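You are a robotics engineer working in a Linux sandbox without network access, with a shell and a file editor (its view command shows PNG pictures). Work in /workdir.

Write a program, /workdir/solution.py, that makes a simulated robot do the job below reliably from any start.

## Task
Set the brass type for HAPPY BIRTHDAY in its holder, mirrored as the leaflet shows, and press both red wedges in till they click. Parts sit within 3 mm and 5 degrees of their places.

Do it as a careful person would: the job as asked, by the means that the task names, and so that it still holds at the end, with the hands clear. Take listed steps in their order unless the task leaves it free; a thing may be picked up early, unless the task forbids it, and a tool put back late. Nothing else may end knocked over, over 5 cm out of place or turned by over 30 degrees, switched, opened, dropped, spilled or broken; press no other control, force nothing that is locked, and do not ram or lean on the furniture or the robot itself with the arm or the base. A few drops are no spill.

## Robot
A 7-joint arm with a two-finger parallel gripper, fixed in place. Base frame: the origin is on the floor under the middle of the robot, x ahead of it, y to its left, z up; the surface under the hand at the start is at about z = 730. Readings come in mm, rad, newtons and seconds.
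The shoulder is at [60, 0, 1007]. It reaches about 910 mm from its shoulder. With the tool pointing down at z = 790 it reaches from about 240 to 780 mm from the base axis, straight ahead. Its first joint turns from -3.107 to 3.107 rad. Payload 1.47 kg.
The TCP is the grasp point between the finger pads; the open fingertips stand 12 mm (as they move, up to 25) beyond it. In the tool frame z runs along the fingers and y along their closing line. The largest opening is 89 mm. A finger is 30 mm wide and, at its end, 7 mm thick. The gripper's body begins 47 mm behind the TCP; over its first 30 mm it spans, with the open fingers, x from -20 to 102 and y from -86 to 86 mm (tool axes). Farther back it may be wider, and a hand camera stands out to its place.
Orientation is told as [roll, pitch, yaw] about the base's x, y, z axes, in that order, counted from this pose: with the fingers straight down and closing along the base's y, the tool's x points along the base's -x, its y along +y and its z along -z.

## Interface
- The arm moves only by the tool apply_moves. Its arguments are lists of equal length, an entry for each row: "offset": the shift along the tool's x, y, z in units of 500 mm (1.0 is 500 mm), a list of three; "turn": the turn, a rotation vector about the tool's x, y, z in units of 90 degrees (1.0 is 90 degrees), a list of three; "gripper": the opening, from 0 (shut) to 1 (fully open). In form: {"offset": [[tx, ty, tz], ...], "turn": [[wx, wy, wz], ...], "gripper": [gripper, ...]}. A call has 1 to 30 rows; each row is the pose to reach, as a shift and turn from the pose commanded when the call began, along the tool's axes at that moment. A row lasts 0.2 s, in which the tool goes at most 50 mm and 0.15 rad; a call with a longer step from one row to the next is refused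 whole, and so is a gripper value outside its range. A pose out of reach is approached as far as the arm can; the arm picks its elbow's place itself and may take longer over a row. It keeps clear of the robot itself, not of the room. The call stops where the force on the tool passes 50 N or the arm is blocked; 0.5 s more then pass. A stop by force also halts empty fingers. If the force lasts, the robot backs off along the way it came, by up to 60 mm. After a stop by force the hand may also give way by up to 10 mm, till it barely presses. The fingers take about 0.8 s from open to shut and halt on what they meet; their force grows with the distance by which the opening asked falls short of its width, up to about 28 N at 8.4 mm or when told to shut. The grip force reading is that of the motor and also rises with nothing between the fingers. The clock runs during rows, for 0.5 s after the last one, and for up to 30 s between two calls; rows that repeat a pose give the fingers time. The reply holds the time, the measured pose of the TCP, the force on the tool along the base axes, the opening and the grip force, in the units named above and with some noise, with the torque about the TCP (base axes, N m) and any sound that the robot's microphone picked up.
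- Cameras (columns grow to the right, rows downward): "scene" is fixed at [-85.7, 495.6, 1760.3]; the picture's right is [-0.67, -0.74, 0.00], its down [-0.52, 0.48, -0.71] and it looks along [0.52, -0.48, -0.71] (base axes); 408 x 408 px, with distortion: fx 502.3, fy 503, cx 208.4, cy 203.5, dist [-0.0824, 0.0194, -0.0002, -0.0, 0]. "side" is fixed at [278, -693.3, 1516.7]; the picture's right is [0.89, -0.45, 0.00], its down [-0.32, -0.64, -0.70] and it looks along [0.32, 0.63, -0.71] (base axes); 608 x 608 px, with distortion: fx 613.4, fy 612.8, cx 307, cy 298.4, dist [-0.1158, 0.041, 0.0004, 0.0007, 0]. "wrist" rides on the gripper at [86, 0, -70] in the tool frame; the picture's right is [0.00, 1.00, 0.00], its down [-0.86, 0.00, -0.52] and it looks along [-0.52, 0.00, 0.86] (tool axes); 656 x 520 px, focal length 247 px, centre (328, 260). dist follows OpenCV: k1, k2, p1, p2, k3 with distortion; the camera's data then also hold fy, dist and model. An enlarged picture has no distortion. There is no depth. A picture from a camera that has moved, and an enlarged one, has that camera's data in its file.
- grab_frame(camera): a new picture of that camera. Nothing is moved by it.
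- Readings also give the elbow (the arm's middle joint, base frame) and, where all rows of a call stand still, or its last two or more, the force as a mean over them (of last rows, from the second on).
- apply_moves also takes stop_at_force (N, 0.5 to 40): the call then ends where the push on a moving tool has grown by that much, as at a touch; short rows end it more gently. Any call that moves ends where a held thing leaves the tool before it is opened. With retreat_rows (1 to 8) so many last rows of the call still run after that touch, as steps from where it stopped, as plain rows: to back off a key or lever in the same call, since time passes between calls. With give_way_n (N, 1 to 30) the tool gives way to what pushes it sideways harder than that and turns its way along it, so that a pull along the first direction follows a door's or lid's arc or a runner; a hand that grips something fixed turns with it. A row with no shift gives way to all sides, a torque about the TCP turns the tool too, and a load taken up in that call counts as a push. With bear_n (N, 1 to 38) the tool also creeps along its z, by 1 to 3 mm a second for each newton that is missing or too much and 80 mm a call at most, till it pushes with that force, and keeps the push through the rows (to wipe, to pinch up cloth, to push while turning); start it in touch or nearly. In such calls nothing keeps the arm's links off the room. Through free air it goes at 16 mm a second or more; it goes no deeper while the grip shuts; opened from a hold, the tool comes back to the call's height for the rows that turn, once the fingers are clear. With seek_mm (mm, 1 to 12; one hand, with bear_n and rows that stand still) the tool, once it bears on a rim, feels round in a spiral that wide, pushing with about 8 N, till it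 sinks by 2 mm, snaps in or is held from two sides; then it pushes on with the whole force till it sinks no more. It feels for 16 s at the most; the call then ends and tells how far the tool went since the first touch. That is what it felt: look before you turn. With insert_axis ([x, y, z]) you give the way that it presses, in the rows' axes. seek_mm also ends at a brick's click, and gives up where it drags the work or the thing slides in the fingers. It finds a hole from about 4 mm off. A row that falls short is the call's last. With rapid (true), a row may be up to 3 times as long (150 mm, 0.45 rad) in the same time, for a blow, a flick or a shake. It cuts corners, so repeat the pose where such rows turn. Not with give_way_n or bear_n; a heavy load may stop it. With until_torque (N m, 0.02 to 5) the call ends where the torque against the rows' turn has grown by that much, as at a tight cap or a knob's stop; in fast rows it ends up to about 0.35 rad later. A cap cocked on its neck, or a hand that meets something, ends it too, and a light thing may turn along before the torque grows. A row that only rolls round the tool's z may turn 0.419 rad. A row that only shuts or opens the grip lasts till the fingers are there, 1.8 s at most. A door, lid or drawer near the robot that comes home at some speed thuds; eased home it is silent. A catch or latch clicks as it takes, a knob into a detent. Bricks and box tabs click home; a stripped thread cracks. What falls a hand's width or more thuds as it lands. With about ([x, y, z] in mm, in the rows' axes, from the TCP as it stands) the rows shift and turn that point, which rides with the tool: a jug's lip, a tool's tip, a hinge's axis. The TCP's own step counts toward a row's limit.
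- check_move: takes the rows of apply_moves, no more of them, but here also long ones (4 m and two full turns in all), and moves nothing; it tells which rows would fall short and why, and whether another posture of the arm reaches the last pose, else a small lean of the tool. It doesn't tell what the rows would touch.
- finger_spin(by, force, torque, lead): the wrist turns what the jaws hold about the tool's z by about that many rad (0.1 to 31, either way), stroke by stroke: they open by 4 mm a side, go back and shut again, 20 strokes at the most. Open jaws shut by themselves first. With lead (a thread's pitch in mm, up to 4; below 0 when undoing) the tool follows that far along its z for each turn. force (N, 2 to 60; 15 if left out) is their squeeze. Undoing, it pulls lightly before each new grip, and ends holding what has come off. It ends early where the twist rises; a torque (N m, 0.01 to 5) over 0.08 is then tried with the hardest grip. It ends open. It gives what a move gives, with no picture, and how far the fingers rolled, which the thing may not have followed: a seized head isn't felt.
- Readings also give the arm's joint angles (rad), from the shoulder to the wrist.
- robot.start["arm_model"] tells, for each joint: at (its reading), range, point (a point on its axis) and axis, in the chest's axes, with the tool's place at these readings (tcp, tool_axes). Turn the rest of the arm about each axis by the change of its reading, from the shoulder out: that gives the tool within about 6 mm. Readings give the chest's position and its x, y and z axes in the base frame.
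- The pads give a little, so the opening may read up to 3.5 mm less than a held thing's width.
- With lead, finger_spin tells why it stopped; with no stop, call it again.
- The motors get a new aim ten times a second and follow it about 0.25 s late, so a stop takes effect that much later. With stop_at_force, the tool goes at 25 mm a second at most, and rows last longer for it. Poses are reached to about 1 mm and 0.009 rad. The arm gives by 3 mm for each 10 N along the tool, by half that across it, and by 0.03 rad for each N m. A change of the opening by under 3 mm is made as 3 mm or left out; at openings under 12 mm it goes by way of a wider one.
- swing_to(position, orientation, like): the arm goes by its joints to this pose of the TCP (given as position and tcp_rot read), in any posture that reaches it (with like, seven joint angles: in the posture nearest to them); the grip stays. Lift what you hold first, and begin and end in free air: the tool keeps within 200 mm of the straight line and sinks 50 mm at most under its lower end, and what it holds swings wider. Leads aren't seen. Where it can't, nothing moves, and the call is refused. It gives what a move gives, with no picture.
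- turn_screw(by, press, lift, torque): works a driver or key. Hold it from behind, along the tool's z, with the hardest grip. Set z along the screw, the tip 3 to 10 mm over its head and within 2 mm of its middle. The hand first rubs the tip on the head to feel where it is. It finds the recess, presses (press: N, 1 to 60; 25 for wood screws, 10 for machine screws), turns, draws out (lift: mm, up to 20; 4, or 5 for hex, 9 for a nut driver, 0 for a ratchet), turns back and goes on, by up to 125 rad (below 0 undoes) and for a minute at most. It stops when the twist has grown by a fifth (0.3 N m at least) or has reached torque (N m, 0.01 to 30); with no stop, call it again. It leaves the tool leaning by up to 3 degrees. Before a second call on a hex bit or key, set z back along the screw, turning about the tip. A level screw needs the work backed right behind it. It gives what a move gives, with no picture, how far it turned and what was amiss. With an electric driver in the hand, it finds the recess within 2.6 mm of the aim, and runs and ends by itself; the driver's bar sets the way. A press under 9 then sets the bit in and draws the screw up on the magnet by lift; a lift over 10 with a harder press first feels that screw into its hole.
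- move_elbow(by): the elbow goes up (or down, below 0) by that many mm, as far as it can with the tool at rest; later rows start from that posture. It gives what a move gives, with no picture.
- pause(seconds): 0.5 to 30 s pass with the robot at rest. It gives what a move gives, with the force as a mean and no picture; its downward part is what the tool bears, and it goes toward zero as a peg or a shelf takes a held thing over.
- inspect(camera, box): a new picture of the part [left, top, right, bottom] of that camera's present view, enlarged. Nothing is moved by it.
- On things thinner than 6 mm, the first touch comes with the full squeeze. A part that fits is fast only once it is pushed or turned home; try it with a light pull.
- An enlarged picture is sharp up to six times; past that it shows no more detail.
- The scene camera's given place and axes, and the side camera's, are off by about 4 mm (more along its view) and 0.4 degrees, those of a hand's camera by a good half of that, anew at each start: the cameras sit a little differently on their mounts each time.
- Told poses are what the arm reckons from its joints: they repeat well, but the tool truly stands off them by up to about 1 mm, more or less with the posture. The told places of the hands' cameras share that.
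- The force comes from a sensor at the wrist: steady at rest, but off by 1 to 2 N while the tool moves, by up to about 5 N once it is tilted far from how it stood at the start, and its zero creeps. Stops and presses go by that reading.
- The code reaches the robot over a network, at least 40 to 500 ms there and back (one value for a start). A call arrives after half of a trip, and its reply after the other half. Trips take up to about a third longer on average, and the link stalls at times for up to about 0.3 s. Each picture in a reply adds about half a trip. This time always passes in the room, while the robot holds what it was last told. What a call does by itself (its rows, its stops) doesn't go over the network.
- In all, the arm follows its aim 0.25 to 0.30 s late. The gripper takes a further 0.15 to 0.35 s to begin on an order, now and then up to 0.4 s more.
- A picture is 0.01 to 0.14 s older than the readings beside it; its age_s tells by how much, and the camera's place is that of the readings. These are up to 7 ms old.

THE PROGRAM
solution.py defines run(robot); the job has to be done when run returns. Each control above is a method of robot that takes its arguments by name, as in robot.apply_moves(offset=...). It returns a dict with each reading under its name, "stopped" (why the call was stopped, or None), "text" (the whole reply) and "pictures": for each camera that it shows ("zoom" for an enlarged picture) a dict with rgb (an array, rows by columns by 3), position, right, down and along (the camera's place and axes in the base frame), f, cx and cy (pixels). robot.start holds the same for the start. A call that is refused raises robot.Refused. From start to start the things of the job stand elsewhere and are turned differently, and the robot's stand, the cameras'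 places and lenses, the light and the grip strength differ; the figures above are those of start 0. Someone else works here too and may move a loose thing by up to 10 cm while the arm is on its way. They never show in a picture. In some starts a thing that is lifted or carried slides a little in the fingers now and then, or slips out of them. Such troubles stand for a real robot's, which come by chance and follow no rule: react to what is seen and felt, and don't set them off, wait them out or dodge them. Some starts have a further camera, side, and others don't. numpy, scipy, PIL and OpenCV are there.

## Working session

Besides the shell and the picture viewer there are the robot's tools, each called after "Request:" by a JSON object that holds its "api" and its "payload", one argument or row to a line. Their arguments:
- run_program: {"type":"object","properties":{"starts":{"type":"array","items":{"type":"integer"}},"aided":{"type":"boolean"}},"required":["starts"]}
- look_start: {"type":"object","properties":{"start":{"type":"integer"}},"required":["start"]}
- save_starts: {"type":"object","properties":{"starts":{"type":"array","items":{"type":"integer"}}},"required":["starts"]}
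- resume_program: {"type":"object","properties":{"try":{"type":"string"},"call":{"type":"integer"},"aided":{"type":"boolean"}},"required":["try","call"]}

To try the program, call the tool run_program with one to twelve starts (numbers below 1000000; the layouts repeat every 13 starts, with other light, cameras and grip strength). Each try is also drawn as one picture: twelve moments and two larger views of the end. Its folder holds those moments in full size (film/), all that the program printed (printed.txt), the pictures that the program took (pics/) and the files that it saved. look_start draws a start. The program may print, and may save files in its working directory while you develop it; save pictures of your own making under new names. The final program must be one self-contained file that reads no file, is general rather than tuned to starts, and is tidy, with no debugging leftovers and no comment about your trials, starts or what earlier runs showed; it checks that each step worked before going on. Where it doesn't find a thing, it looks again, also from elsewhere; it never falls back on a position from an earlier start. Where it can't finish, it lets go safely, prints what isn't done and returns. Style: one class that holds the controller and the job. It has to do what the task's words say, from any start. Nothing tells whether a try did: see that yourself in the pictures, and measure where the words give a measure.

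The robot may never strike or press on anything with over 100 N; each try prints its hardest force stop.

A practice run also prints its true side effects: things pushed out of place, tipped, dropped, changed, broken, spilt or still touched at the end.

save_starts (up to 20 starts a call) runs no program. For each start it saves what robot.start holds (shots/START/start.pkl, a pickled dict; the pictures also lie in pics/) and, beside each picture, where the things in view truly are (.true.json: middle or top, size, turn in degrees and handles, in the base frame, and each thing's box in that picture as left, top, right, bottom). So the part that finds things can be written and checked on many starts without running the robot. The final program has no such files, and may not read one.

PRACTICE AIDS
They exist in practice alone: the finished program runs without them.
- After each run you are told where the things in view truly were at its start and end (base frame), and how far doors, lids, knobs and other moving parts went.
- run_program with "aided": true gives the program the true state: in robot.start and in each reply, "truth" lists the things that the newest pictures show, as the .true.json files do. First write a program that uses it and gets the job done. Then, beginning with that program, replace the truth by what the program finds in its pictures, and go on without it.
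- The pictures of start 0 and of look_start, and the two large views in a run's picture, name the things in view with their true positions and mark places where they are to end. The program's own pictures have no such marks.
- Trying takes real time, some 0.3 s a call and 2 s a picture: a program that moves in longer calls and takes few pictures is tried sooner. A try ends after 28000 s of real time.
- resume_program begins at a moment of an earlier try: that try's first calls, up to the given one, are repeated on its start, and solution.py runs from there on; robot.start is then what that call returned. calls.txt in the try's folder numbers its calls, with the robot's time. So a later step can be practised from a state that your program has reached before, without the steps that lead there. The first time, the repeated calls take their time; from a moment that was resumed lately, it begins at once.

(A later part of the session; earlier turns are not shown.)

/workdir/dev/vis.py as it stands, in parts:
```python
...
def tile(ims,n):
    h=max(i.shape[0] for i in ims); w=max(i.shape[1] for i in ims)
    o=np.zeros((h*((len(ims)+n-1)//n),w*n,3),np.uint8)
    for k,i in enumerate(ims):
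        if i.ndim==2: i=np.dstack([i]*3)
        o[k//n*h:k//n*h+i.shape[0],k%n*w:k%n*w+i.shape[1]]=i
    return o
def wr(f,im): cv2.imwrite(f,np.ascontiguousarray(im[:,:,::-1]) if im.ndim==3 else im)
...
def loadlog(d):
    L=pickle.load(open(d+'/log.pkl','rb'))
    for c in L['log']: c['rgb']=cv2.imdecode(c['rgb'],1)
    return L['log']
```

```bash
cd /workdir; cat dev/motion.py; cat dev/t1.py; cat dev/mos.py
```

```text
import cv2
import numpy as np
from scipy.spatial.transform import Rotation
from types import SimpleNamespace as Record

UP = np.array([0.0, 0.0, 1.0])
DOWNWARD = np.diag([-1.0, 1.0, -1.0])


def unit(v):
    return v / np.maximum(np.linalg.norm(v, axis=-1, keepdims=True), 1e-9)

def rot(vector):
    return Rotation.from_rotvec(vector).as_matrix()

def spin(axis, degrees):
    return rot(np.eye(3)[axis] * np.radians(degrees))

def rotvec(R):
    return Rotation.from_matrix(R).as_rotvec()

def pose(R=np.eye(3), p=(0, 0, 0)):
    T = np.eye(4)
    T[:3, :3], T[:3, 3] = R, p
    return T

def shifted(T, by):
    return pose(T[:3, :3], T[:3, 3] + by)

def inv(T):
    return pose(T[:3, :3].T, -T[:3, :3].T @ T[:3, 3])

def moved(T, points):
    return points @ T[:3, :3].T + T[:3, 3]

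def attitude(yaw, tilt=0.0):
    return spin(2, yaw) @ spin(1, tilt) @ DOWNWARD


class Motion:
    def __init__(self, robot):
        self.robot = robot
        self.reading = robot.start
        self.aim = self.measured()
        self.opening = robot.start["width"]
        self.arm = {k: np.array(v) for k, v in robot.start["arm_model"].items()}
        self.chest = pose(np.array(robot.start["chest axes"]).T, robot.start["chest position"])
        self.shoulder = moved(self.chest, self.arm["point"][0])

    def measured(self):
        return pose(Rotation.from_euler("xyz", self.reading["tcp_rot"]).as_matrix() @ DOWNWARD, self.reading["position"])

    def forward(self, q):
        T, points, axes = self.chest, [], []
        turns = rot(self.arm["axis"] * (q - self.arm["at"])[:, None])
        for R, point, axis in zip(turns, self.arm["point"], self.arm["axis"]):
            points.append(moved(T, point))
            axes.append(T[:3, :3] @ axis)
            T = T @ pose(R, point - R @ point)
        return T @ pose(self.arm["tool_axes"].T, self.arm["tcp"]), np.array(points), np.array(axes)

    def bearing(self, p):
        return np.arctan2(p[1] - self.shoulder[1], p[0] - self.shoulder[0])

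    def rest_attitude(self, p, z):
        axis = np.cross(-UP, z)
        return rot(unit(axis) * np.arctan2(np.linalg.norm(axis), -z[2])) @ attitude(180 + np.degrees(self.bearing(p)))

    def twist(self, T):
        R = self.rest_attitude(T[:3, 3], T[:3, 2]).T @ T[:3, :3]
        return np.arctan2(R[1, 0], R[0, 0])

    def posture(self, T):
        q = np.array([self.bearing(T[:3, 3]), 0.5, 0, 1.7, 0, 0.9, self.twist(T)])
        low, high = self.arm["range"].T
        low, high = np.maximum(low + 0.08, [-9, -9, -9, 0.5, -9, -9, -9]), high - 0.08
        weight = np.array([1, 1, 0.3, 1, 1, 1, 1])
        for _ in range(40):
            tool, points, axes = self.forward(q)
            error = np.r_[(T[:3, 3] - tool[:3, 3]) / 300, rotvec(T[:3, :3] @ tool[:3, :3].T)]
            if np.abs(error).max() < 1e-3:
                return q
            J = np.r_[np.cross(axes, tool[:3, 3] - points).T / 300, axes.T] * weight
            step = weight * (J.T @ np.linalg.solve(J @ J.T + 1e-3 * np.eye(6), error))
            q = np.clip(q + step / max(1, np.abs(step).max() / 0.4), low, high)
        return None

    def line(self, A, B, step=40.0):
        a, b = self.twist(A), self.twist(B)
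        lean = np.arccos(np.clip(A[:3, 2] @ B[:3, 2], -1, 1))
        angle = abs(b - a) + lean + abs(self.bearing(B[:3, 3]) - self.bearing(A[:3, 3]))
        n = int(max(1, np.ceil(np.linalg.norm(B[:3, 3] - A[:3, 3]) / step), np.ceil(angle / 0.125)))
        path = []
        for s in np.arange(1, n + 1) / n:
            p = (1 - s) * A[:3, 3] + s * B[:3, 3]
            z = unit((1 - s) * A[:3, 2] + s * B[:3, 2])
            path.append(pose(self.rest_attitude(p, z) @ rot(UP * ((1 - s) * a + s * b)), p))
        return path

    def follow(self, path, opening=None, **options):
        if opening is not None:
            self.opening = opening
        for first in range(0, len(path), 30):
            rows = [inv(self.aim) @ T for T in path[first:first + 30]]
            self.reading = self.robot.apply_moves(
                offset=[(T[:3, 3] / 500).tolist() for T in rows],
                turn=[(rotvec(T[:3, :3]) / (np.pi / 2)).tolist() for T in rows],
                gripper=[float(np.clip(self.opening / 89, 0, 1))] * len(rows), **options)
            self.aim = self.aim @ rows[-1]
            miss = inv(self.aim) @ self.measured()
            if self.reading["stopped"] or np.linalg.norm(miss[:3, 3]) > 4 or np.linalg.norm(rotvec(miss[:3, :3])) > 0.04:
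                self.aim = self.measured()
                return False
        return True

    def go(self, T, **kw):
        return self.follow(self.line(self.aim, T) + [T], **kw)

    def swing(self, T):
        q = self.posture(T)
        self.reading = self.robot.swing_to(position=T[:3, 3].tolist(), orientation=Rotation.from_matrix(T[:3, :3] @ DOWNWARD).as_euler("xyz").tolist(), like=q.tolist())
        self.aim = T
import sys,pickle,time; sys.path.insert(0,'dev')
from truth import truth
from vis import tile,wr
exec(open('src/a_head.py').read()+'class S:\n'+open('src/d_fit.py').read())
np.set_printoptions(precision=1,suppress=True,linewidth=160)
def setup(k):
    d=pickle.load(open(f'data/m{k}.pkl','rb')); V=d['views']; h=d['x'][6:9]; s=S(); s.rng=np.random.default_rng(0)
    s.wood=np.median(sample(chroma(V[1].rgb),project(V[1],np.array([[[h[0]-70,h[1]+y,739] for y in range(-280,280,10)]],float)))[0],0)
    s.board=pose(p=(h[0]+35,h[1]+5,734.5)); s.stencils={l:s.stencil(l) for l in GLYPHS}
    for v in V: s.classify(v); v.clear=np.ones_like(v.light); v.clear[880:]=0; v.clear[0]=0; v.clear[:,[0,-1]]=0
    return s,V,h
def detect(s,V,h):
    G=np.stack(np.meshgrid(np.arange(h[0]-200,h[0]+260,4.),np.arange(h[1]-420,h[1]+430,4.),[746.],indexing='ij'),-1)[:,:,0]
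    U=[project(v,G) for v in V]; ok=[sample(v.clear,u) for v,u in zip(V,U)]; cnt=np.sum(ok,0)
    bad=((G[...,0]>h[0]+190)&(abs(G[...,1]-h[1]-5)<215))|(cnt<1.9)
    parts=[]
    for key in ('red','brass'):
        for v in V: v.evidence=(2*getattr(v,key)-1)*v.clear
        dead=bad.copy()
        for _ in range(30):
            M=sum(cv2.GaussianBlur(np.maximum(sample(v.evidence,u),0),(0,0),2)*o for v,u,o in zip(V,U,ok))/np.maximum(cnt,1)*~dead
            i=np.unravel_index(M.argmax(),M.shape)
            if M[i]<.1: break
            p,alt=s.recognise(G[i],V,key); p.alt=alt; p.n=sum(s.sees(v,G[i]) for v in V)
            dead|=np.linalg.norm(G-G[i],axis=-1)<8
            parts.append(p)
            for v in V: paint_over(v.evidence,v,moved(p.pose,CORNERS*(p.half+1.5)),0)
    return parts
def show(s,P,V,f='/tmp/o.png',n=3,cols=12):
    ims=[]
    for p in P:
        c=p.pose[:3,3]; W=sorted([v for v in V if s.sees(v,c)],key=lambda v:np.linalg.norm(v.pose[:3,3]-c))
        for v in (W+[None]*n)[:n]:
            if v is None: ims.append(np.zeros((140,140,3),np.uint8)); continue
            z=3*np.linalg.norm(c-v.pose[:3,3])/v.f*.85; M=np.c_[np.eye(2)*z,70-z*project(v,c)]; im=cv2.warpAffine(v.rgb,M,(140,140))
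            for (_,seg,_),col in zip(s.part_marks(p)(p.pose,v)[::-1],((0,255,255),(255,0,255),(0,0,255))):
                for a,b in (project(v,moved(p.pose,seg))*z+M[:,2]) if len(seg) else []: cv2.line(im,tuple((a*16).astype(int)),tuple((b*16).astype(int)),col,1,cv2.LINE_AA,4)
            cv2.putText(im,f'{p.label} {p.score:.2f}',(2,12),0,.4,(255,255,255)); ims.append(im)
    wr(f,tile(ims,cols))
if __name__=='__main__':
  for k in map(int,sys.argv[1:]):
    s,V,h=setup(k); t0=time.time(); P=detect(s,V,h); T=truth(k); print('==',k,len(P),round(time.time()-t0,1))
    for p in P:
        c=moved(p.pose,[0,0,1.3*(p.label in GLYPHS)]); t=min(T,key=lambda t:np.linalg.norm(t['p']-c)); e=c-t['p']; R=p.pose[:3,:3]
        tl=np.degrees(np.arccos(R[2,2])); dy=(np.degrees(np.arctan2(R[1,0],R[0,0]))-t['yaw']+180)%360-180
        print(str(p.label)[:4].ljust(4),p.n,f'q{p.score:.2f} L{getattr(p,"likeness",0) or 0:.2f} tilt{tl:.0f}',p.half*2 if p.label is None else '',(t['label'],t['tilt'],e.round(1).tolist(),round(dy)) if np.linalg.norm(e)<15 else c,[(str(a.label)[0],round(float(a.score),2),round(float(getattr(a,'likeness',0) or 0),2)) for a in p.alt if a is not p])
    show(s,P[:28],V)
from cal import *
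import pickle
X=pickle.load(open('/tmp/calx.pkl','rb'))[7:].reshape(-1,10)
def mosaic(base,tiles,C):
    k=2.9; rows=330
    b=cv2.resize(base['rgb'][:rows],None,fx=k,fy=k,interpolation=cv2.INTER_LINEAR); out=b.astype(np.float32)
    v=view(dict(base,rgb=base['rgb'])); v.pose=v.pose@C; v.f=base['f']*k; v.centre=np.array([base['cx'],base['cy']])*k-.5
    for t in tiles:
        s=v.f/t['f']; M=np.array([[s,0,v.centre[0]-s*(t['cx']-.5)],[0,s,v.centre[1]-s*(t['cy']-.5)]])
        w=cv2.warpAffine(t['rgb'],M,out.shape[1::-1],flags=cv2.INTER_LINEAR); m=cv2.warpAffine(np.ones(t['rgb'].shape[:2],np.float32),M,out.shape[1::-1])>.999
        g=np.median(b[m][::50]/(w[m][::50]+.5),0); out[m]=w[m]*g
    v.rgb=np.clip(out,0,255).astype(np.uint8); v.log=None
    return v
if __name__=='__main__':
  for k in range(13):
    L=loadlog(f'data/{k}'); V=[]
    for i,c in enumerate(L):
        if c['tag']=='survey0': V.append(mosaic(c,L[i+1:i+7],twistpose(X[k])))
    pickle.dump(dict(views=V,x=X[k]),open(f'data/m{k}.pkl','wb'))
```

```bash
cd /workdir; cat dev/e1.py; cat dev/cal.py; cat dev/cal2.py; cat dev/vis.py dev/truth.py dev/base.py; for i in 0 1 2 3 4 5 6 7 8 9 10 11 12; do python tr.py $i | head -0; done; python tr.py 0
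```

```text
import pickle
def proj(c, P):
    d = np.array(P, float) - c['position']
    return np.array([c['cx'] + c['f'] * d @ c['right'] / (d @ c['along']), c['cy'] + c['f'] * d @ c['down'] / (d @ c['along'])])
def run(robot):
    b = Motion(robot); log = []
    def pic(box=None, tag=''):
        c = (robot.grab_frame(camera='wrist')['pictures']['wrist'] if box is None else robot.inspect(camera='wrist', box=box)['pictures']['zoom'])
        log.append(dict(c, tag=tag, reading={k: b.reading[k] for k in ('position', 'tcp_rot', 'width', 'joint angles')})); return c
    def at(p, R):
        if not b.go(pose(R, p)): print('SHORT', p, b.reading['text'])
    log.append(dict(robot.start['pictures']['wrist'], tag='start', reading={k: robot.start[k] for k in ('position', 'tcp_rot', 'width', 'joint angles')}))
    b.swing(pose(attitude(180, 25), [480, 0, 1100])); b.reading = robot.pause(seconds=0.5)
    c = pic(tag='over')
    im = c['rgb'].astype(float)
    X, Y = np.meshgrid(np.arange(400, 850, 5.), np.arange(-500, 600, 5.))
    P = np.stack([X, Y, X * 0 + 739], -1) - c['position']
    u = (c['cx'] + c['f'] * (P @ c['right']) / (P @ c['along'])).astype(np.float32); v = (c['cy'] + c['f'] * (P @ c['down']) / (P @ c['along'])).astype(np.float32)
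    o = cv2.remap(im, u, v, cv2.INTER_LINEAR)
    m = ((o[..., 0] > o[..., 1] * 1.02) & (o[..., 2] < o[..., 0] * 0.75)).astype(np.uint8)
    n, lab, st, ce = cv2.connectedComponentsWithStats(cv2.morphologyEx(m, cv2.MORPH_OPEN, np.ones((9, 9))))
    k = 1 + np.argmax(st[1:, 4]); cx, cy = 400 + 5 * (st[k, 0] + st[k, 2] / 2), -500 + 5 * (st[k, 1] + st[k, 3] / 2)
    at([cx - 190, cy, 880], attitude(180, 35)); pic(tag='finger0')
    for g in (36, 89):
        b.follow([b.aim] * 6, opening=g)
        if g == 89:
            pic([100, 285, 270, 420], 'finger'); pic([386, 285, 556, 420], 'finger')
        else: pic([233, 270, 423, 420], 'finger')
    def eye(e, R): at(np.array(e) - R @ [86, 0, -70], R)
    for du, dv, t, z in ((-240, -190, 24, 1050), (0, -190, 24, 1050), (240, -190, 24, 1050), (220, 40, 10, 1060), (0, 40, 10, 1060), (-220, 40, 10, 1060)):
        eye([cx + dv, cy + du, z], attitude(180, t)); c = pic(tag='survey0')
        for j in (0, 160):
            for i in (0, 215, 430):
                pic([i, j, i + 226, j + 170], 'survey')
    H = np.array([cx - 25, cy, 750])
    for yaw, t, off in ((180, 0, (-20, 0)), (90, 0, (0, 20)), (270, 0, (0, -20))):
        at(H + [off[0], off[1], 95], attitude(yaw, t))
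        c = pic(tag='holder0')
        U = np.array([proj(c, H + [a, d, 0]) for a in (-55, 55) for d in (-105, 105)]); lo = np.maximum(U.min(0), 0); hi = np.minimum(U.max(0), [656, 450])
        pic([int(lo[0]), int(lo[1]), int(hi[0]), int(hi[1])], 'holder')
    if TEST:
        T = b.aim
        for d in ([0,0,0],[0,0,0],[.3,0,0],[.6,0,0],[.9,0,0],[1.5,0,0],[0,0,0],[0,0,-10],[0,0,-20],[0,0,-21],[0,0,0],[0,1,0],[0,0,0],[0,0,0]):
            b.follow([shifted(T, d)] * 2); e = inv(b.aim) @ b.measured(); c = robot.grab_frame(camera='wrist')['pictures']['wrist']
            print(d, (b.measured() - b.aim)[:3, 3].round(2), rotvec(e[:3, :3]).round(4), (c['position'] - d).round(2), c['along'])
    for c in log: c['rgb'] = cv2.imencode('.png', c['rgb'])[1]; c.pop('truth', None)
    pickle.dump(dict(log=log, arm=robot.start['arm_model']), open('log.pkl', 'wb'))
import sys; sys.path.insert(0,'dev')
from vis import loadlog, tile, wr
from motion import *
np.set_printoptions(precision=2,suppress=True,linewidth=160)
def view(c):
    T=pose(np.array([c['right'],c['down'],c['along']]).T,c['position']); U,_,V=np.linalg.svd(T[:3,:3]); T[:3,:3]=U@V
    return Record(pose=T,f=c['f'],centre=np.array([c['cx'],c['cy']])-.5,rgb=c['rgb'],log=cv2.GaussianBlur(np.log(c['rgb'].astype(np.float32)+8),(0,0),1))
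def project(v,P,T=None):
    T=v.pose if T is None else T
    q=(P-T[:3,3])@T[:3,:3]; return v.centre+v.f*q[...,:2]/q[...,2:]
def sample(im,u):
    s=u.shape[:-1]; u=u.reshape(-1,u.shape[-2],2).astype(np.float32)
    return cv2.remap(im,u,None,cv2.INTER_LINEAR,borderMode=cv2.BORDER_REPLICATE).reshape(s+im.shape[2:])
def twistpose(x): return pose(rot(x[3:6]/100),x[:3])
def cut(segs,step):
    out=[]
    for a,b in np.array(segs,float):
        n=max(1,int(round(np.linalg.norm(b-a)/step))); s=np.linspace(0,1,n+1)[:,None]; p=a+(b-a)*s
        out+=list(zip(p[:-1],p[1:]))
    return np.array(out)
def fit(model,x,views,reaches,prior,feat,dbg=False):
    x=np.array(x,float); x0=x.copy()
    for reach in reaches:
        U=model(x); E=[]; N=[]; W=[]
        for v,u,ft in zip(views,U,feat):
            t=unit(u[:,1]-u[:,0]); n=np.stack([-t[:,1],t[:,0]],1)
            o=np.arange(-reach-1,reach+1.01,.5); s=np.linspace(.1,.9,7)
            p=u[:,0,None,None]+(u[:,1]-u[:,0])[:,None,None]*s[None,:,None,None]+n[:,None,None]*o[None,None,:,None]
            pr=sample(ft,p).mean(1); g=np.abs(pr[:,2:]-pr[:,:-2]); o=o[1:-1]
            k=np.clip(np.argmax(g*np.exp(-.5*(o/reach)**2),1),1,len(o)-2); i=np.arange(len(g))
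            a,b,c=g[i,k-1],g[i,k],g[i,k+1]
            E.append(o[k]+.5*np.clip(.5*(a-c)/np.minimum(a-2*b+c,-1e-6),-1,1)); N.append(n)
            m=u.mean(1); W.append(np.minimum(b/.03,1)*((m>4)&(m<np.array(ft.shape[1::-1])-5)).all(1))
        E,N,W=map(np.concatenate,(E,N,W)); mid=lambda x: (np.concatenate(model(x)).mean(1)*N).sum(1)
        m0=mid(x); J=np.stack([(mid(x+d*.01)-m0)/.01 for d in np.eye(len(x))],1); dx=np.zeros(len(x))
        for it in range(8):
            r=E-J@dx; w=W/(1+(r/max(.6,reach/(1+it)))**2)**2
            dx=np.linalg.solve(J.T@(J*w[:,None])+np.diag(1/prior**2),J.T@(w*E)+(x0-x)/prior**2)
        x+=dx
    return x,r,W
def finger_lines(g):
    xa,ya,xc,tip,half=g
    return cut([[(xa,s*(half+ya),-12),(xa,s*(half+ya),-4)] for s in(-1,1)]+[[(xa,s*(half+ya),0),(xa,s*(half+ya),8)] for s in(-1,1)]+[[(9,s*half,tip),(-9,s*half,tip)] for s in(-1,1)]+[[(xc,s*half,6),(xc,s*half,-22)] for s in(-1,1)],4)
def holder_lines(a,b):
    return cut([[(s*a,-b+2,0),(s*a,-25,0)] for s in(-1,1)]+[[(s*a,b-2,0),(s*a,25,0)] for s in(-1,1)]+[[(-a+2,s*b,0),(a-2,s*b,0)] for s in(-1,1)],10)
def draw(v,u):
    im=v.rgb.copy()
    for a,b in u: cv2.line(im,tuple((a*16).astype(int)),tuple((b*16).astype(int)),(255,0,255),1,cv2.LINE_AA,4)
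    return im
if __name__=='__main__':
  import pickle
  G=[];ims=[]
  for k in range(13):
    L=loadlog(f'data/{k}'); F=[c for c in L if c['tag']=='finger'][1:]; H=[c for c in L if c['tag']=='holder']
    tool=lambda c: pose(Rotation.from_euler("xyz",c['reading']["tcp_rot"]).as_matrix()@DOWNWARD,c['reading']["position"])
    M=[inv(tool(c))@view(c).pose for c in L if c['tag'].endswith('0')]
    mount=pose(Rotation.from_matrix([m[:3,:3] for m in M]).mean().as_matrix(),np.mean([m[:3,3] for m in M],0))
    fv=[view(c) for c in F]; hv=[view(c) for c in H]
    seg=finger_lines([16,7,-15,12,44.45])
    x,r,W=fit(lambda x:[project(v,seg,mount@twistpose(x)) for v in fv],np.zeros(6),fv,[50,30,15,8,4,4],np.array([4,4,4,.3,.3,.3]),[v.log[...,1].copy() for v in fv])
    c0=np.array([H[1]['reading']['position'][0]-12,H[0]['reading']['position'][1]-4,757.5])
    hs=holder_lines(43.75,95.75)
    def hm(y): 
        P=moved(pose(rot(UP*y[9]/100),c0+y[6:9]),hs*[1+y[10]/43.75,1+y[11]/95.75,1]); return [project(v,P,v.pose@twistpose(y)) for v in hv]
    ft=[(v.log[...,0]-v.log[...,2]) for v in hv]
    y,r2,W2=fit(hm,np.r_[x,np.zeros(6)],hv,[30,15,8,4,3],np.array([.001]*6+[20,20,20,20,3,3]),ft)
    y2,r3,W3=fit(hm,y,hv,[4,3,3],np.array([4,4,4,.3,.3,.3]+[20,20,20,20,3,3]),ft)
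    print(k,mount[:3,3],'fing',x,np.median(abs(r)).round(2),'| hold',c0+y[6:9],y[9:],np.median(abs(r2)).round(2),'| d',y2[:6]-x,np.median(abs(r3)).round(2))
    if k==6: ims=[draw(v,project(v,seg,mount@twistpose(x))) for v in fv]+[draw(v,u) for v,u in zip(hv,hm(y))]
  wr('/tmp/o.png',tile(ims[:4],2))
from cal import *
import pickle
from scipy.optimize import least_squares
def measure(v,u,ft,reach):
    t=unit(u[:,1]-u[:,0]); n=np.stack([-t[:,1],t[:,0]],1)
    o=np.arange(-reach-1,reach+1.01,.5); s=np.linspace(.1,.9,7)
    p=u[:,0,None,None]+(u[:,1]-u[:,0])[:,None,None]*s[None,:,None,None]+n[:,None,None]*o[None,None,:,None]
    pr=sample(ft,p).mean(1); g=np.abs(pr[:,2:]-pr[:,:-2]); o=o[1:-1]
    k=np.clip(np.argmax(g*np.exp(-.5*(o/reach)**2),1),1,len(o)-2); i=np.arange(len(g))
    a,b,c=g[i,k-1],g[i,k],g[i,k+1]
    e=o[k]+.5*np.clip(.5*(a-c)/np.minimum(a-2*b+c,-1e-6),-1,1); m=u.mean(1)
    ok=(b>.015)&((m>4)&(m<np.array(ft.shape[1::-1])-5)).all(1)
    return m+n*e[:,None],n,ok
def fl(g):
    xa,ya,xc,tip,half=g
    out=[]
    for s in(-1,1):
        for a,b,n in (((xa,s*(half+ya),2),(xa,s*(half+ya),8),2),((9,s*half,tip),(-9,s*half,tip),4),((xc,s*half,6),(xc,s*half,-22),6)):
            p=np.linspace(a,b,n+1); out+=list(zip(p[:-1],p[1:]))
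    return np.array(out)
HS=holder_lines(43.75,95.75)
D=[]
for k in range(13):
    L=loadlog(f'data/{k}'); F=[c for c in L if c['tag']=='finger'][1:]; H=[c for c in L if c['tag']=='holder']; S=[c for c in L if c['tag']=='survey']
    tool=lambda c: pose(Rotation.from_euler("xyz",c['reading']["tcp_rot"]).as_matrix()@DOWNWARD,c['reading']["position"])
    M=[inv(tool(c))@view(c).pose for c in L if c['tag'].endswith('0')]
    mount=pose(Rotation.from_matrix([m[:3,:3] for m in M]).mean().as_matrix(),np.mean([m[:3,3] for m in M],0))
    fv=[view(c) for c in F]; hv=[view(c) for c in H]
    seg=fl([16,7,-15,12,44.45]); ff=[cv2.GaussianBlur(v.rgb[...,1].astype(np.float32)/100,(0,0),1) for v in fv]
    x,r,W=fit(lambda x:[project(v,seg,mount@twistpose(x)) for v in fv],np.zeros(6),fv,[50,30,15,8,4,4],np.array([4,4,4,.3,.3,.3]),ff)
    c0=np.array([H[1]['reading']['position'][0]-12,H[0]['reading']['position'][1]-4,757.5])
    def hm(y): 
        P=moved(pose(rot(UP*y[9]/100),c0+y[6:9]),HS*[1+y[10]/43.75,1+y[11]/95.75,1]); return [project(v,P,v.pose@twistpose(y)) for v in hv]
    ft=[(v.log[...,0]-v.log[...,2]) for v in hv]
    y,r2,W2=fit(hm,np.r_[x,np.zeros(6)],hv,[30,15,8,4,3],np.array([.001]*6+[20,20,20,20,3,3]),ft)
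    y,r2,W2=fit(hm,y,hv,[4,3,3],np.array([4,4,4,.3,.3,.3]+[20,20,20,20,3,3]),ft)
    hv+= [view(c) for c in S[6:12]+S[24:30]]; ft=[(v.log[...,0]-v.log[...,2]) for v in hv]
    y,r2,W2=fit(hm,y,hv,[8,6,4,3,3],np.array([4,4,4,.3,.3,.3]+[20,20,20,20,3,3]),ft)
    fo=[measure(v,project(v,seg,mount@twistpose(x)),f,5) for v,f in zip(fv,ff)]
    ho=[measure(v,u,f,3) for v,u,f in zip(hv,hm(y),ft)]
    for v in fv+hv: v.rgb=v.log=None
    D.append(dict(mount=mount,fv=fv,hv=hv,fo=fo,ho=ho,x=np.r_[y[:6],c0+y[6:9],y[9]]))
    print(k,y,np.median(abs(r2[W2>0])))
pickle.dump(D,open('/tmp/cal.pkl','wb'))
def res(z,split=False):
    g=z[:7]; R=[]
    for d,x in zip(D,z[7:].reshape(-1,10)):
        C=twistpose(x); seg=fl([g[0],g[1],g[2],12,g[3]]).mean(1); P=moved(pose(rot(UP*x[9]/100),x[6:9]),HS.mean(1)*[g[4]/43.75,g[5]/95.75,1])
        R+=[(((project(v,seg,d['mount']@C)-p)*n).sum(1))[ok] for v,(p,n,ok) in zip(d['fv'],d['fo'])]
        R+=[(((project(v,P,v.pose@C)-p)*n).sum(1))[ok]*.4 for v,(p,n,ok) in zip(d['hv'],d['ho'])]
        R.append(np.r_[x[:6]/[4,4,4,.3,.3,.3]*.3,(x[8]-g[6])/.7])
    return R if split else np.concatenate(R)
s=least_squares(res,np.r_[16,7,-15,44.45,43.5,95,757,np.concatenate([d['x'] for d in D])],loss='soft_l1',f_scale=.3,max_nfev=25)
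print(s.x[:7]); print(s.x[7:].reshape(-1,10)); R=res(s.x,1); print(R[0],R[1],R[2]/.4,R[3]/.4,R[4]/.4)
pickle.dump(s.x,open('/tmp/calx.pkl','wb'))
import numpy as np, cv2, json, glob
def load(f):
    c=json.load(open(f.replace('.png','.json')))
    for k in ('position','right','down','along'): c[k]=np.array(c[k],float)
    c['rgb']=cv2.imread(f)[:,:,::-1].copy(); return c
def proj(c,P):
    d=np.asarray(P,float)-c['position']; z=d@c['along']
    x=d@c['right']/z; y=d@c['down']/z
    if 'dist' in c:
        k1,k2,p1,p2,k3=c['dist']; r=x*x+y*y; g=1+k1*r+k2*r*r+k3*r**3
        x,y=x*g+2*p1*x*y+p2*(r+2*x*x), y*g+p1*(r+2*y*y)+2*p2*x*y
    return np.stack([c['cx']+c['f']*x,c['cy']+c.get('fy',c['f'])*y],-1)
def ray(c,u):
    return c['along']+c['right']*(u[0]-c['cx'])/c['f']+c['down']*(u[1]-c['cy'])/c['f']
def hit(c,u,z):
    r=ray(c,u); return c['position']+r*(z-c['position'][2])/r[2]
def tile(ims,n):
    h=max(i.shape[0] for i in ims); w=max(i.shape[1] for i in ims)
    o=np.zeros((h*((len(ims)+n-1)//n),w*n,3),np.uint8)
    for k,i in enumerate(ims):
        if i.ndim==2: i=np.dstack([i]*3)
        o[k//n*h:k//n*h+i.shape[0],k%n*w:k%n*w+i.shape[1]]=i
    return o
def wr(f,im): cv2.imwrite(f,np.ascontiguousarray(im[:,:,::-1]) if im.ndim==3 else im)
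import pickle
def loadlog(d):
    L=pickle.load(open(d+'/log.pkl','rb'))
    for c in L['log']: c['rgb']=cv2.imdecode(c['rgb'],1)
    return L['log']
import json,glob,numpy as np
def truth(s):
    seen={}
    for f in glob.glob(f'/workdir/shots/{s}/pics/*.true.json'):
        for t in json.load(open(f))['things']:
            v=list(t.values()); n=t['name']; lab='W' if 'wedge' in n else '*' if 'star' in n else n.split()[1].upper()
            seen[(n,tuple(t['centre']))]=dict(label=lab,p=np.array(t['centre']),size=v[2],yaw=v[3],tilt=v[4])
    return [seen[k] for k in sorted(seen)]
import numpy as np, cv2, pickle
from scipy.spatial.transform import Rotation as Rot
DOWN = np.diag([-1.0, 1.0, -1.0])
def rpy2R(r): return Rot.from_euler('xyz', r).as_matrix() @ DOWN
class Base:
    def __init__(s, robot):
        s.r = robot; s.last = robot.start
        s.p = np.array(robot.start['position'], float); s.R = rpy2R(robot.start['tcp_rot']); s.g = 1.0
        s.n = 0
    def go(s, p=None, R=None, g=None, step=45., **kw):
        p = s.p if p is None else np.array(p, float); R = s.R if R is None else R; g = s.g if g is None else g
        d = s.R.T @ (p - s.p); w = Rot.from_matrix(s.R.T @ R).as_rotvec()
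        n = int(max(1, np.ceil(np.linalg.norm(d) / step), np.ceil(np.linalg.norm(w) / 0.14)))
        if n > 30:
            s.go((s.p + p) / 2, s.R @ Rot.from_rotvec(w / 2).as_matrix(), g, step, **kw); return s.go(p, R, g, step, **kw)
        k = np.arange(1, n + 1)[:, None] / n
        o = s.r.apply_moves(offset=(k * d / 500).tolist(), turn=(k * w / (np.pi / 2)).tolist(), gripper=[g] * n, **kw)
        s.p, s.R, s.g, s.last = p, R, g, o
        if o['stopped']:
            print('STOP', o['text']); s.p = np.array(o['position']); s.R = rpy2R(o['tcp_rot'])
        return o
    def save(s, name, pic):
        pickle.dump(pic, open(name + '.pkl', 'wb'))
def proj(c, P):
    d = np.array(P, float) - c['position']
    return np.array([c['cx'] + c['f'] * d @ c['right'] / (d @ c['along']), c['cy'] + c['f'] * d @ c['down'] / (d @ c['along'])])
def ori(yaw, tilt=0):
    # tilt>0: camera side up
    return Rot.from_euler('z', yaw, degrees=True).as_matrix() @ Rot.from_euler('y', tilt, degrees=True).as_matrix() @ DOWN
def zoom(robot, c, P, mm):
    u = proj(c, P); h = mm / 2 * c['f'] / ((np.array(P) - c['position']) @ c['along'])
    box = [int(max(0, u[0] - h * 1.26)), int(max(0, u[1] - h)), int(min(656, u[0] + h * 1.26)), int(min(520, u[1] + h))]
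    return robot.inspect(camera='wrist', box=box)['pictures']['zoom']
def rpy(R): return Rot.from_matrix(R @ DOWN).as_euler('xyz').tolist()
def swing(b, p, R, like=None):
    kw = {} if like is None else dict(like=list(like))
    o = b.r.swing_to(position=list(map(float,p)), orientation=rpy(R), **kw); b.p = np.array(p, float); b.R = R; return o
def brief(o): return {k: o.get(k) for k in ('stopped', 'time', 'position', 'tcp_rot', 'wrist_force', 'width', 'grasp_force', 'joint angles')}
== 0 [318.3, -396.2, 1019.8] [0.0, 0.0, 0.002] ['scene', 'wrist', 'side'] [-0.0, 0.1, 1007.1]
   dict_values(['letter a type', [522.0, -403.0, 751.0], [22.0, 25.0, 23.0], 10.0, 0, [739.0, 762.0]])
   dict_values(['letter a type', [690.0, -284.0, 751.0], [22.0, 25.0, 23.0], 80.0, 0, [739.0, 762.0]])
   dict_values(['letter b type', [735.0, 70.0, 751.0], [20.0, 25.0, 23.0], -28.0, 0, [739.0, 762.0]])
   dict_values(['letter d type', [759.0, 168.0, 746.0], [21.0, 25.0, 23.0], 131.0, 20, [730.0, 763.0]])
   dict_values(['letter h type', [507.0, 94.0, 751.0], [21.0, 25.0, 23.0], -127.0, 0, [739.0, 762.0]])
   dict_values(['letter h type', [672.0, 153.0, 751.0], [21.0, 25.0, 23.0], 13.0, 0, [739.0, 762.0]])
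   dict_values(['letter i type', [733.0, -321.0, 751.0], [12.0, 25.0, 23.0], 138.0, 0, [739.0, 762.0]])
   dict_values(['letter p type', [574.0, 122.0, 751.0], [18.0, 25.0, 23.0], -154.0, 0, [739.0, 762.0]])
   dict_values(['letter p type', [764.0, -278.0, 739.0], [18.0, 25.0, 23.0], 179.0, 90, [730.0, 748.0]])
   dict_values(['letter r type', [580.0, -343.0, 751.0], [20.0, 25.0, 23.0], -27.0, 0, [739.0, 762.0]])
   dict_values(['letter t type', [599.0, 63.0, 751.0], [19.0, 25.0, 23.0], 137.0, 0, [739.0, 762.0]])
   dict_values(['letter y type', [528.0, 181.0, 751.0], [20.0, 25.0, 23.0], -58.0, 0, [739.0, 762.0]])
   dict_values(['letter y type', [643.0, -251.0, 751.0], [20.0, 25.0, 23.0], -55.0, 0, [739.0, 762.0]])
   dict_values(['locking wedge', [610.0, 12.0, 746.0], [14.0, 25.0, 20.0], -93.0, 90, [739.0, 753.0]])
   dict_values(['star type', [511.0, -305.0, 751.0], [27.0, 25.0, 23.0], 174.0, 0, [739.0, 762.0]])
   dict_values(['star type', [609.0, -431.0, 751.0], [27.0, 25.0, 23.0], 118.0, 0, [739.0, 762.0]])Exception ignored on flushing sys.stdout:
BrokenPipeError: [Errno 32] Broken pipe
Exception ignored on flushing sys.stdout:
BrokenPipeError: [Errno 32] Broken pipe
Exception ignored on flushing sys.stdout:
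BrokenPipeError: [Errno 32] Broken pipe
Exception ignored on flushing sys.stdout:
BrokenPipeError: [Errno 32] Broken pipe
Exception ignored on flushing sys.stdout:
BrokenPipeError: [Errno 32] Broken pipe
Exception ignored on flushing sys.stdout:
BrokenPipeError: [Errno 32] Broken pipe
Exception ignored on flushing sys.stdout:
BrokenPipeError: [Errno 32] Broken pipe
Exception ignored on flushing sys.stdout:
BrokenPipeError: [Errno 32] Broken pipe
Exception ignored on flushing sys.stdout:
BrokenPipeError: [Errno 32] Broken pipe
Exception ignored on flushing sys.stdout:
BrokenPipeError: [Errno 32] Broken pipe
Exception ignored on flushing sys.stdout:
BrokenPipeError: [Errno 32] Broken pipe
Exception ignored on flushing sys.stdout:
BrokenPipeError: [Errno 32] Broken pipe
Exception ignored on flushing sys.stdout:
BrokenPipeError: [Errno 32] Broken pipe
```

View /workdir/start0/pics/000_side.png

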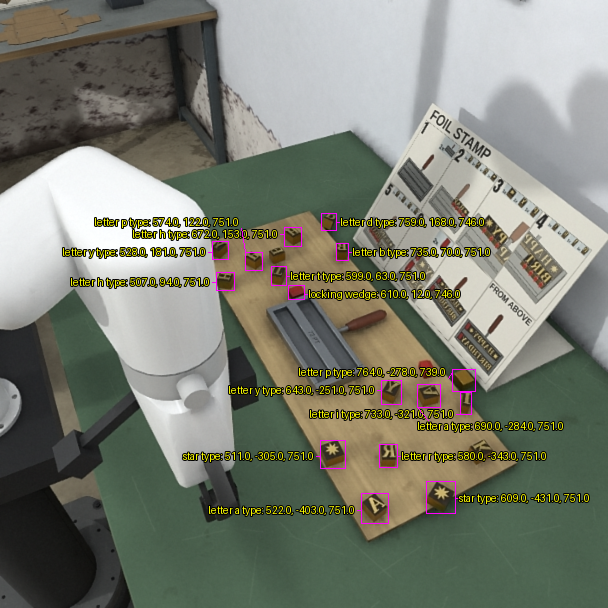

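```bash
cd /workdir; (python dev/t1.py 0 1 2 3 4 5 > /tmp/a.txt 2>&1 & python dev/t1.py 6 7 8 9 10 11 12 > /tmp/b.txt 2>&1; wait); cat /tmp/a.txt /tmp/b.txt | awk '/^==/{print s; s=$0" :"} !/^==/{s=s" "$1"/"$3} END{print s}'
```

```text
== 0 19 6.8 : wedg/q0.56 wedg/q0.63 None/q0.65 D/q0.89 */q0.64 H/q0.93 Y/q0.89 */q0.90 A/q0.89 K/q0.94 Y/q0.88 H/q0.90 T/q0.92 E/q0.94 R/q0.92 P/q0.91 I/q0.86 A/q0.94 B/q0.98
== 1 19 6.3 : wedg/q0.65 wedg/q0.65 None/q0.65 None/q0.91 */q0.91 H/q0.83 D/q0.91 K/q0.96 E/q0.95 B/q0.92 Y/q0.82 T/q0.82 R/q0.88 H/q0.88 */q0.63 P/q0.90 I/q0.91 Y/q0.91 A/q0.94
== 2 19 6.2 : wedg/q0.55 wedg/q0.61 None/q0.76 None/q0.76 */q0.90 H/q0.83 H/q0.92 */q0.85 R/q0.82 B/q0.93 Y/q0.83 P/q0.92 K/q0.96 E/q0.95 D/q0.87 Y/q0.92 I/q0.93 T/q0.93 A/q0.95
== 3 19 6.0 : wedg/q0.60 wedg/q0.54 None/q0.69 None/q0.88 None/q0.87 D/q0.86 Y/q0.83 B/q0.92 E/q0.95 A/q0.89 */q0.89 K/q0.96 P/q0.94 H/q0.89 R/q0.88 P/q0.91 Y/q0.91 T/q0.89 I/q0.93
== 4 19 6.7 : wedg/q0.69 wedg/q0.72 None/q0.76 Y/q0.83 */q0.83 D/q0.92 A/q0.87 K/q0.95 T/q0.93 P/q0.89 P/q0.93 E/q0.94 Y/q0.90 */q0.87 B/q0.91 H/q0.88 A/q0.90 H/q0.92 I/q0.85
== 5 19 5.9 : wedg/q0.69 wedg/q0.75 None/q0.79 None/q0.71 None/q0.99 H/q0.93 A/q0.89 P/q0.89 */q0.85 T/q0.92 H/q0.91 A/q0.86 E/q0.94 P/q0.92 */q0.91 Y/q0.84 K/q0.95 B/q0.93 I/q0.92
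== 6 19 6.3 : wedg/q0.64 wedg/q0.64 None/q0.87 None/q0.84 None/q0.86 H/q0.90 Y/q0.87 A/q0.85 R/q0.82 */q0.65 E/q0.95 K/q0.96 P/q0.92 D/q0.87 T/q0.90 P/q0.89 I/q0.89 */q0.70 B/q0.95
== 7 19 6.7 : wedg/q0.67 wedg/q0.64 None/q0.78 None/q0.88 Y/q0.83 P/q0.86 A/q0.91 D/q0.94 */q0.88 K/q0.95 T/q0.92 R/q0.93 E/q0.95 A/q0.91 I/q0.90 H/q0.93 Y/q0.89 B/q0.93 P/q0.94
== 8 19 7.4 : wedg/q0.61 wedg/q0.51 D/q0.81 R/q0.79 */q0.78 A/q0.88 */q0.65 H/q0.90 A/q0.91 P/q0.91 H/q0.84 E/q0.93 K/q0.94 Y/q0.87 Y/q0.83 T/q0.86 P/q0.84 I/q0.98 B/q0.95
== 9 19 7.1 : wedg/q0.63 wedg/q0.64 Y/q0.84 A/q0.89 P/q0.85 Y/q0.91 R/q0.86 H/q0.93 */q0.66 I/q0.88 E/q0.95 P/q0.90 K/q0.92 B/q0.91 H/q0.93 */q0.67 D/q0.93 T/q0.93 A/q0.93
== 10 19 6.3 : wedg/q0.68 wedg/q0.61 None/q0.65 None/q0.62 None/q0.76 A/q0.93 */q0.88 I/q0.88 K/q0.95 Y/q0.92 E/q0.96 H/q0.92 P/q0.87 P/q0.88 R/q0.87 */q0.94 B/q0.95 A/q0.96 T/q0.95
== 11 19 5.9 : wedg/q0.64 wedg/q0.72 None/q0.68 None/q0.87 */q0.56 None/q0.96 */q0.64 R/q0.89 A/q0.86 H/q0.89 H/q0.89 Y/q0.83 I/q0.86 P/q0.91 Y/q0.91 E/q0.90 K/q0.95 P/q0.94 B/q0.88
== 12 19 6.0 : wedg/q0.61 wedg/q0.69 None/q0.81 None/q0.94 None/q0.84 P/q0.78 A/q0.92 H/q0.87 E/q0.94 H/q0.91 K/q0.94 Y/q0.93 P/q0.89 T/q0.89 Y/q0.89 B/q0.93 */q0.83 A/q0.92 D/q0.94
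```

```bash
cd /workdir; cat /tmp/a.txt /tmp/b.txt | grep -v 'tilt[0-4] ' | sed 's/np.float64//g' | cut -c1-150
```

```text
== 0 19 6.8
wedg 6 q0.56 L0.00 tilt91  ('W', 90, [0.1, -1.2, -0.0], 34) [('w', 0.45, 0.0), ('w', 0.41, 0.0), ('w', 0.22, 0.0), ('w', 0.2, 0.0)]
wedg 3 q0.63 L0.00 tilt92  [ 720.5 -237.8  747.5] [('w', 0.62, 0.0), ('w', 0.44, 0.0), ('w', 0.21, 0.0), ('w', 0.28, 0.0)]
None 2 q0.65 L0.00 tilt179 [22.5 27.1 19.3] ('P', 90, [-2.1, -1.5, 1.8], 180) [('N', 0.6, 0.0)]
D    2 q0.89 L0.98 tilt20  ('D', 20, [0.5, -0.6, -0.2], -1) [('I', 0.66, 0.89), ('T', 0.54, 0.77)]
== 1 19 6.3
wedg 2 q0.65 L0.00 tilt90  [702.7 311.5 746.2] [('w', 0.65, 0.0), ('w', 0.42, 0.0), ('w', 0.23, 0.0), ('w', 0.24, 0.0)]
wedg 2 q0.65 L0.00 tilt92  ('W', 90, [-0.1, 1.7, 0.3], 28) [('w', 0.65, 0.0), ('w', 0.46, 0.0), ('w', 0.14, 0.0), ('w', 0.28, 0.0)]
None 4 q0.65 L0.00 tilt90 [21.5 25.1 20.5] ('A', 90, [0.7, 2.2, -1.4], -26) [('N', 0.65, 0.0)]
None 2 q0.91 L0.00 tilt90 [19.1 23.9 21.7] ('P', 90, [0.3, 1.2, 0.9], 0) [('N', 0.9, 0.0)]
== 2 19 6.2
wedg 5 q0.55 L0.00 tilt89  ('W', 90, [1.2, 1.5, 0.1], -61) [('w', 0.55, 0.0), ('w', 0.46, 0.0), ('w', 0.23, 0.0), ('w', 0.24, 0.0)]
None 2 q0.76 L0.00 tilt90 [18.3 26.6 20.5] ('P', 90, [0.5, -1.2, 3.2], -48) [('N', 0.56, 0.0)]
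None 3 q0.76 L0.00 tilt90 [21.  25.3 21. ] ('A', 90, [2.6, 1.1, -0.4], 3) [('N', 0.76, 0.0)]
== 3 19 6.0
wedg 2 q0.60 L0.00 tilt90  ('W', 90, [0.2, 2.3, 1.5], 77) [('w', 0.59, 0.0), ('w', 0.47, 0.0), ('w', 0.22, 0.0), ('w', 0.26, 0.0)]
wedg 2 q0.54 L0.00 tilt94  [721.  -56.5 744.8] [('w', 0.53, 0.0), ('w', 0.4, 0.0), ('w', 0.2, 0.0), ('w', 0.23, 0.0)]
None 4 q0.69 L0.00 tilt91 [21.2 25.4 20.5] ('A', 90, [1.6, 3.2, -1.2], -96) [('N', 0.55, 0.0)]
None 2 q0.88 L0.00 tilt91 [26.5 26.7 21.5] ('*', 90, [0.8, 1.0, -0.9], -17) [('N', 0.59, 0.0)]
None 3 q0.87 L0.00 tilt90 [21.  24.6 20.5] ('H', 90, [1.9, 2.0, -0.3], -179) [('N', 0.87, 0.0)]
== 4 19 6.7
wedg 2 q0.69 L0.00 tilt90  ('W', 90, [-0.6, 1.6, 0.3], 158) [('w', 0.53, 0.0), ('w', 0.55, 0.0), ('w', 0.26, 0.0), ('w', 0.2, 0.0)]
None 2 q0.76 L0.00 tilt88 [20.1 25.2 21.3] ('R', 90, [1.4, 0.8, -1.4], -159) [('N', 0.76, 0.0)]
Y    2 q0.83 L0.92 tilt34  ('Y', 34, [-0.9, 0.7, 2.0], 0) []
*    6 q0.83 L0.97 tilt19  ('*', 20, [-0.2, 1.3, -0.5], -180) []
A    6 q0.87 L0.97 tilt21  ('A', 21, [-0.1, 1.4, 0.8], 0) []
== 5 19 5.9
wedg 2 q0.69 L0.00 tilt90  ('W', 90, [0.6, 2.1, 1.1], -80) [('w', 0.55, 0.0), ('w', 0.55, 0.0), ('w', 0.21, 0.0), ('w', 0.23, 0.0)]
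None 4 q0.79 L0.00 tilt90 [20.9 25.1 20.5] ('D', 90, [-1.0, 0.3, 2.5], -175) [('N', 0.79, 0.0)]
None 2 q0.71 L0.00 tilt91 [20.9 24.2 21.5] ('R', 90, [-0.0, 2.5, -1.8], -89) [('N', 0.71, 0.0)]
None 2 q0.99 L0.00 tilt90 [20.4 25.2 20.7] ('Y', 90, [1.5, 2.1, 1.2], 0) [('N', 0.99, 0.0)]
== 6 19 6.3
wedg 5 q0.64 L0.00 tilt90  ('W', 90, [-0.5, -1.3, 0.0], 176) [('w', 0.64, 0.0), ('w', 0.5, 0.0), ('w', 0.21, 0.0), ('w', 0.2, 0.0)]
wedg 5 q0.64 L0.00 tilt90  [674.2 214.  745.7] [('w', 0.39, 0.0), ('w', 0.4, 0.0), ('w', 0.21, 0.0), ('w', 0.16, 0.0)]
None 2 q0.87 L0.00 tilt90 [21.5 25.4 22. ] ('A', 90, [-2.3, -0.9, -0.5], 107) [('N', 0.41, 0.0)]
None 2 q0.84 L0.00 tilt90 [25.3 20.9 21.9] ('Y', 90, [-3.9, -1.1, 1.1], 146) [('N', 0.65, 0.0)]
None 3 q0.86 L0.00 tilt90 [20.4 25.4 20.5] ('H', 90, [0.4, 0.2, 1.2], 46) [('N', 0.86, 0.0)]
== 7 19 6.7
wedg 5 q0.67 L0.00 tilt90  ('W', 90, [0.5, 0.8, 0.4], -95) [('w', 0.66, 0.0), ('w', 0.46, 0.0), ('w', 0.23, 0.0), ('w', 0.21, 0.0)]
wedg 5 q0.64 L0.00 tilt91  [644.  175.2 746.4] [('w', 0.64, 0.0), ('w', 0.45, 0.0), ('w', 0.21, 0.0), ('w', 0.24, 0.0)]
None 4 q0.78 L0.00 tilt90 [27.2 24.9 20.5] ('*', 90, [1.2, 1.4, 0.2], 0) [('N', 0.67, 0.0)]
None 3 q0.88 L0.00 tilt91 [20.5 25.5 20.6] ('H', 90, [1.1, -0.9, 1.3], -121) [('N', 0.88, 0.0)]
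Y    4 q0.83 L0.93 tilt26  ('Y', 26, [0.3, 0.6, -0.4], 0) []
P    5 q0.86 L0.97 tilt29  ('P', 29, [0.2, 0.1, -0.0], 0) [('I', 0.75, 0.87)]
A    4 q0.91 L0.96 tilt25  ('A', 25, [1.0, -0.3, -0.3], 0) []
== 8 19 7.4
wedg 4 q0.61 L0.00 tilt91  [712.7 -38.  746.7] [('w', 0.61, 0.0), ('w', 0.45, 0.0), ('w', 0.2, 0.0), ('w', 0.21, 0.0)]
wedg 5 q0.51 L0.00 tilt90  ('W', 90, [0.9, 0.4, 0.2], -73) [('w', 0.51, 0.0), ('w', 0.5, 0.0), ('w', 0.24, 0.0), ('w', 0.19, 0.0)]
D    4 q0.81 L0.91 tilt36  ('D', 36, [1.9, -0.5, 0.9], 0) [('I', 0.51, 0.82)]
R    4 q0.79 L0.96 tilt24  ('R', 24, [0.2, 0.3, -0.0], 0) [('I', 0.36, 0.81)]
*    6 q0.78 L0.98 tilt34  ('*', 34, [0.8, 0.4, 0.3], 180) []
*    6 q0.65 L0.98 tilt28  ('*', 28, [1.1, 0.6, 0.3], -90) []
== 9 19 7.1
wedg 6 q0.63 L0.00 tilt91  ('W', 90, [0.2, -2.3, -1.1], -149) [('w', 0.44, 0.0), ('w', 0.43, 0.0), ('w', 0.21, 0.0), ('w', 0.24, 0.0)]
wedg 6 q0.64 L0.00 tilt91  [588.6 167.8 744.8] [('w', 0.45, 0.0), ('w', 0.42, 0.0), ('w', 0.19, 0.0), ('w', 0.26, 0.0)]
== 10 19 6.3
wedg 5 q0.68 L0.00 tilt90  [562.  -87.9 745.7] [('w', 0.68, 0.0), ('w', 0.46, 0.0), ('w', 0.23, 0.0), ('w', 0.16, 0.0)]
wedg 5 q0.61 L0.00 tilt90  ('W', 90, [-1.4, 0.4, -0.3], 104) [('w', 0.61, 0.0), ('w', 0.49, 0.0), ('w', 0.17, 0.0), ('w', 0.24, 0.0)]
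None 4 q0.65 L0.00 tilt90 [21.1 25.  20.7] ('H', 90, [-1.7, -1.3, -0.4], -110) [('N', 0.2, 0.0)]
None 4 q0.62 L0.00 tilt180 [21.4 26.2 20.3] ('D', 90, [-1.6, -0.8, -0.0], 0) [('N', 0.53, 0.0)]
None 2 q0.76 L0.00 tilt90 [21.  24.4 21.3] ('Y', 90, [-0.8, -0.1, -1.6], -90) [('N', 0.58, 0.0)]
== 11 19 5.9
wedg 5 q0.64 L0.00 tilt90  [604.  146.8 746.5] [('w', 0.64, 0.0), ('w', 0.49, 0.0), ('w', 0.2, 0.0), ('w', 0.22, 0.0)]
wedg 2 q0.72 L0.00 tilt92  ('W', 90, [1.5, 0.5, 0.8], -164) [('w', 0.72, 0.0), ('w', 0.52, 0.0), ('w', 0.26, 0.0), ('w', 0.19, 0.0)]
None 3 q0.68 L0.00 tilt180 [22.5 25.6 19.7] ('T', 90, [-1.3, 0.9, 2.3], 180) [('N', 0.64, 0.0)]
None 2 q0.87 L0.00 tilt90 [20.9 24.9 21.9] ('D', 90, [-0.7, -0.2, 1.2], -1) [('N', 0.86, 0.0)]
*    2 q0.56 L0.94 tilt29  ('*', 30, [0.2, -0.4, -1.2], -91) []
None 2 q0.96 L0.00 tilt91 [19.9 26.1 20.8] ('A', 90, [2.2, 0.3, -1.2], 60) [('N', 0.96, 0.0)]
*    6 q0.64 L0.97 tilt21  ('*', 20, [1.1, 1.3, -1.0], -94) []
H    6 q0.89 L0.98 tilt24  ('H', 24, [1.2, 1.7, 0.1], 0) [('I', 0.57, 0.82)]
== 12 19 6.0
wedg 2 q0.61 L0.00 tilt93  [708.4 -97.6 745.5] [('w', 0.58, 0.0), ('w', 0.45, 0.0), ('w', 0.23, 0.0), ('w', 0.25, 0.0)]
wedg 2 q0.69 L0.00 tilt103  ('W', 90, [0.5, 1.5, 1.2], 173) [('w', 0.64, 0.0), ('w', 0.44, 0.0), ('w', 0.17, 0.0), ('w', 0.28, 0.0)]
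None 2 q0.81 L0.00 tilt87 [28.9 23.2 21.7] ('*', 90, [-1.1, 2.7, 0.3], 2) [('N', 0.78, 0.0)]
None 2 q0.94 L0.00 tilt90 [19.  26.  20.8] ('R', 90, [1.6, 1.2, -0.3], -141) [('N', 0.94, 0.0)]
None 2 q0.84 L0.00 tilt91 [12.1 25.3 20.5] ('I', 90, [-1.1, 1.8, 0.5], 41) [('N', 0.53, 0.0)]
P    4 q0.78 L0.95 tilt29  ('P', 29, [-0.5, 0.7, 0.5], 0) [('I', 0.49, 0.84)]
```

```bash
cd /workdir; cat > /tmp/v.py <<'E'
import sys; sys.path.insert(0,'dev')
from vis import *
ims=[]
for k in (0,2,7,12):
    L=loadlog(f'data/{k}'); ims.append([c for c in L if c['tag']=='over'][0]['rgb'])
wr('/tmp/o.png',tile(ims,2))
L=loadlog('data/6'); H=[c for c in L if c['tag']=='holder']; H0=[c for c in L if c['tag']=='holder0']
wr('/tmp/o2.png',tile([H[0]['rgb'],H[1]['rgb'],H0[1]['rgb'],[c for c in L if c['tag']=='finger'][0]['rgb']],2))
E
python /tmp/v.py
```

```text
(no output)
```

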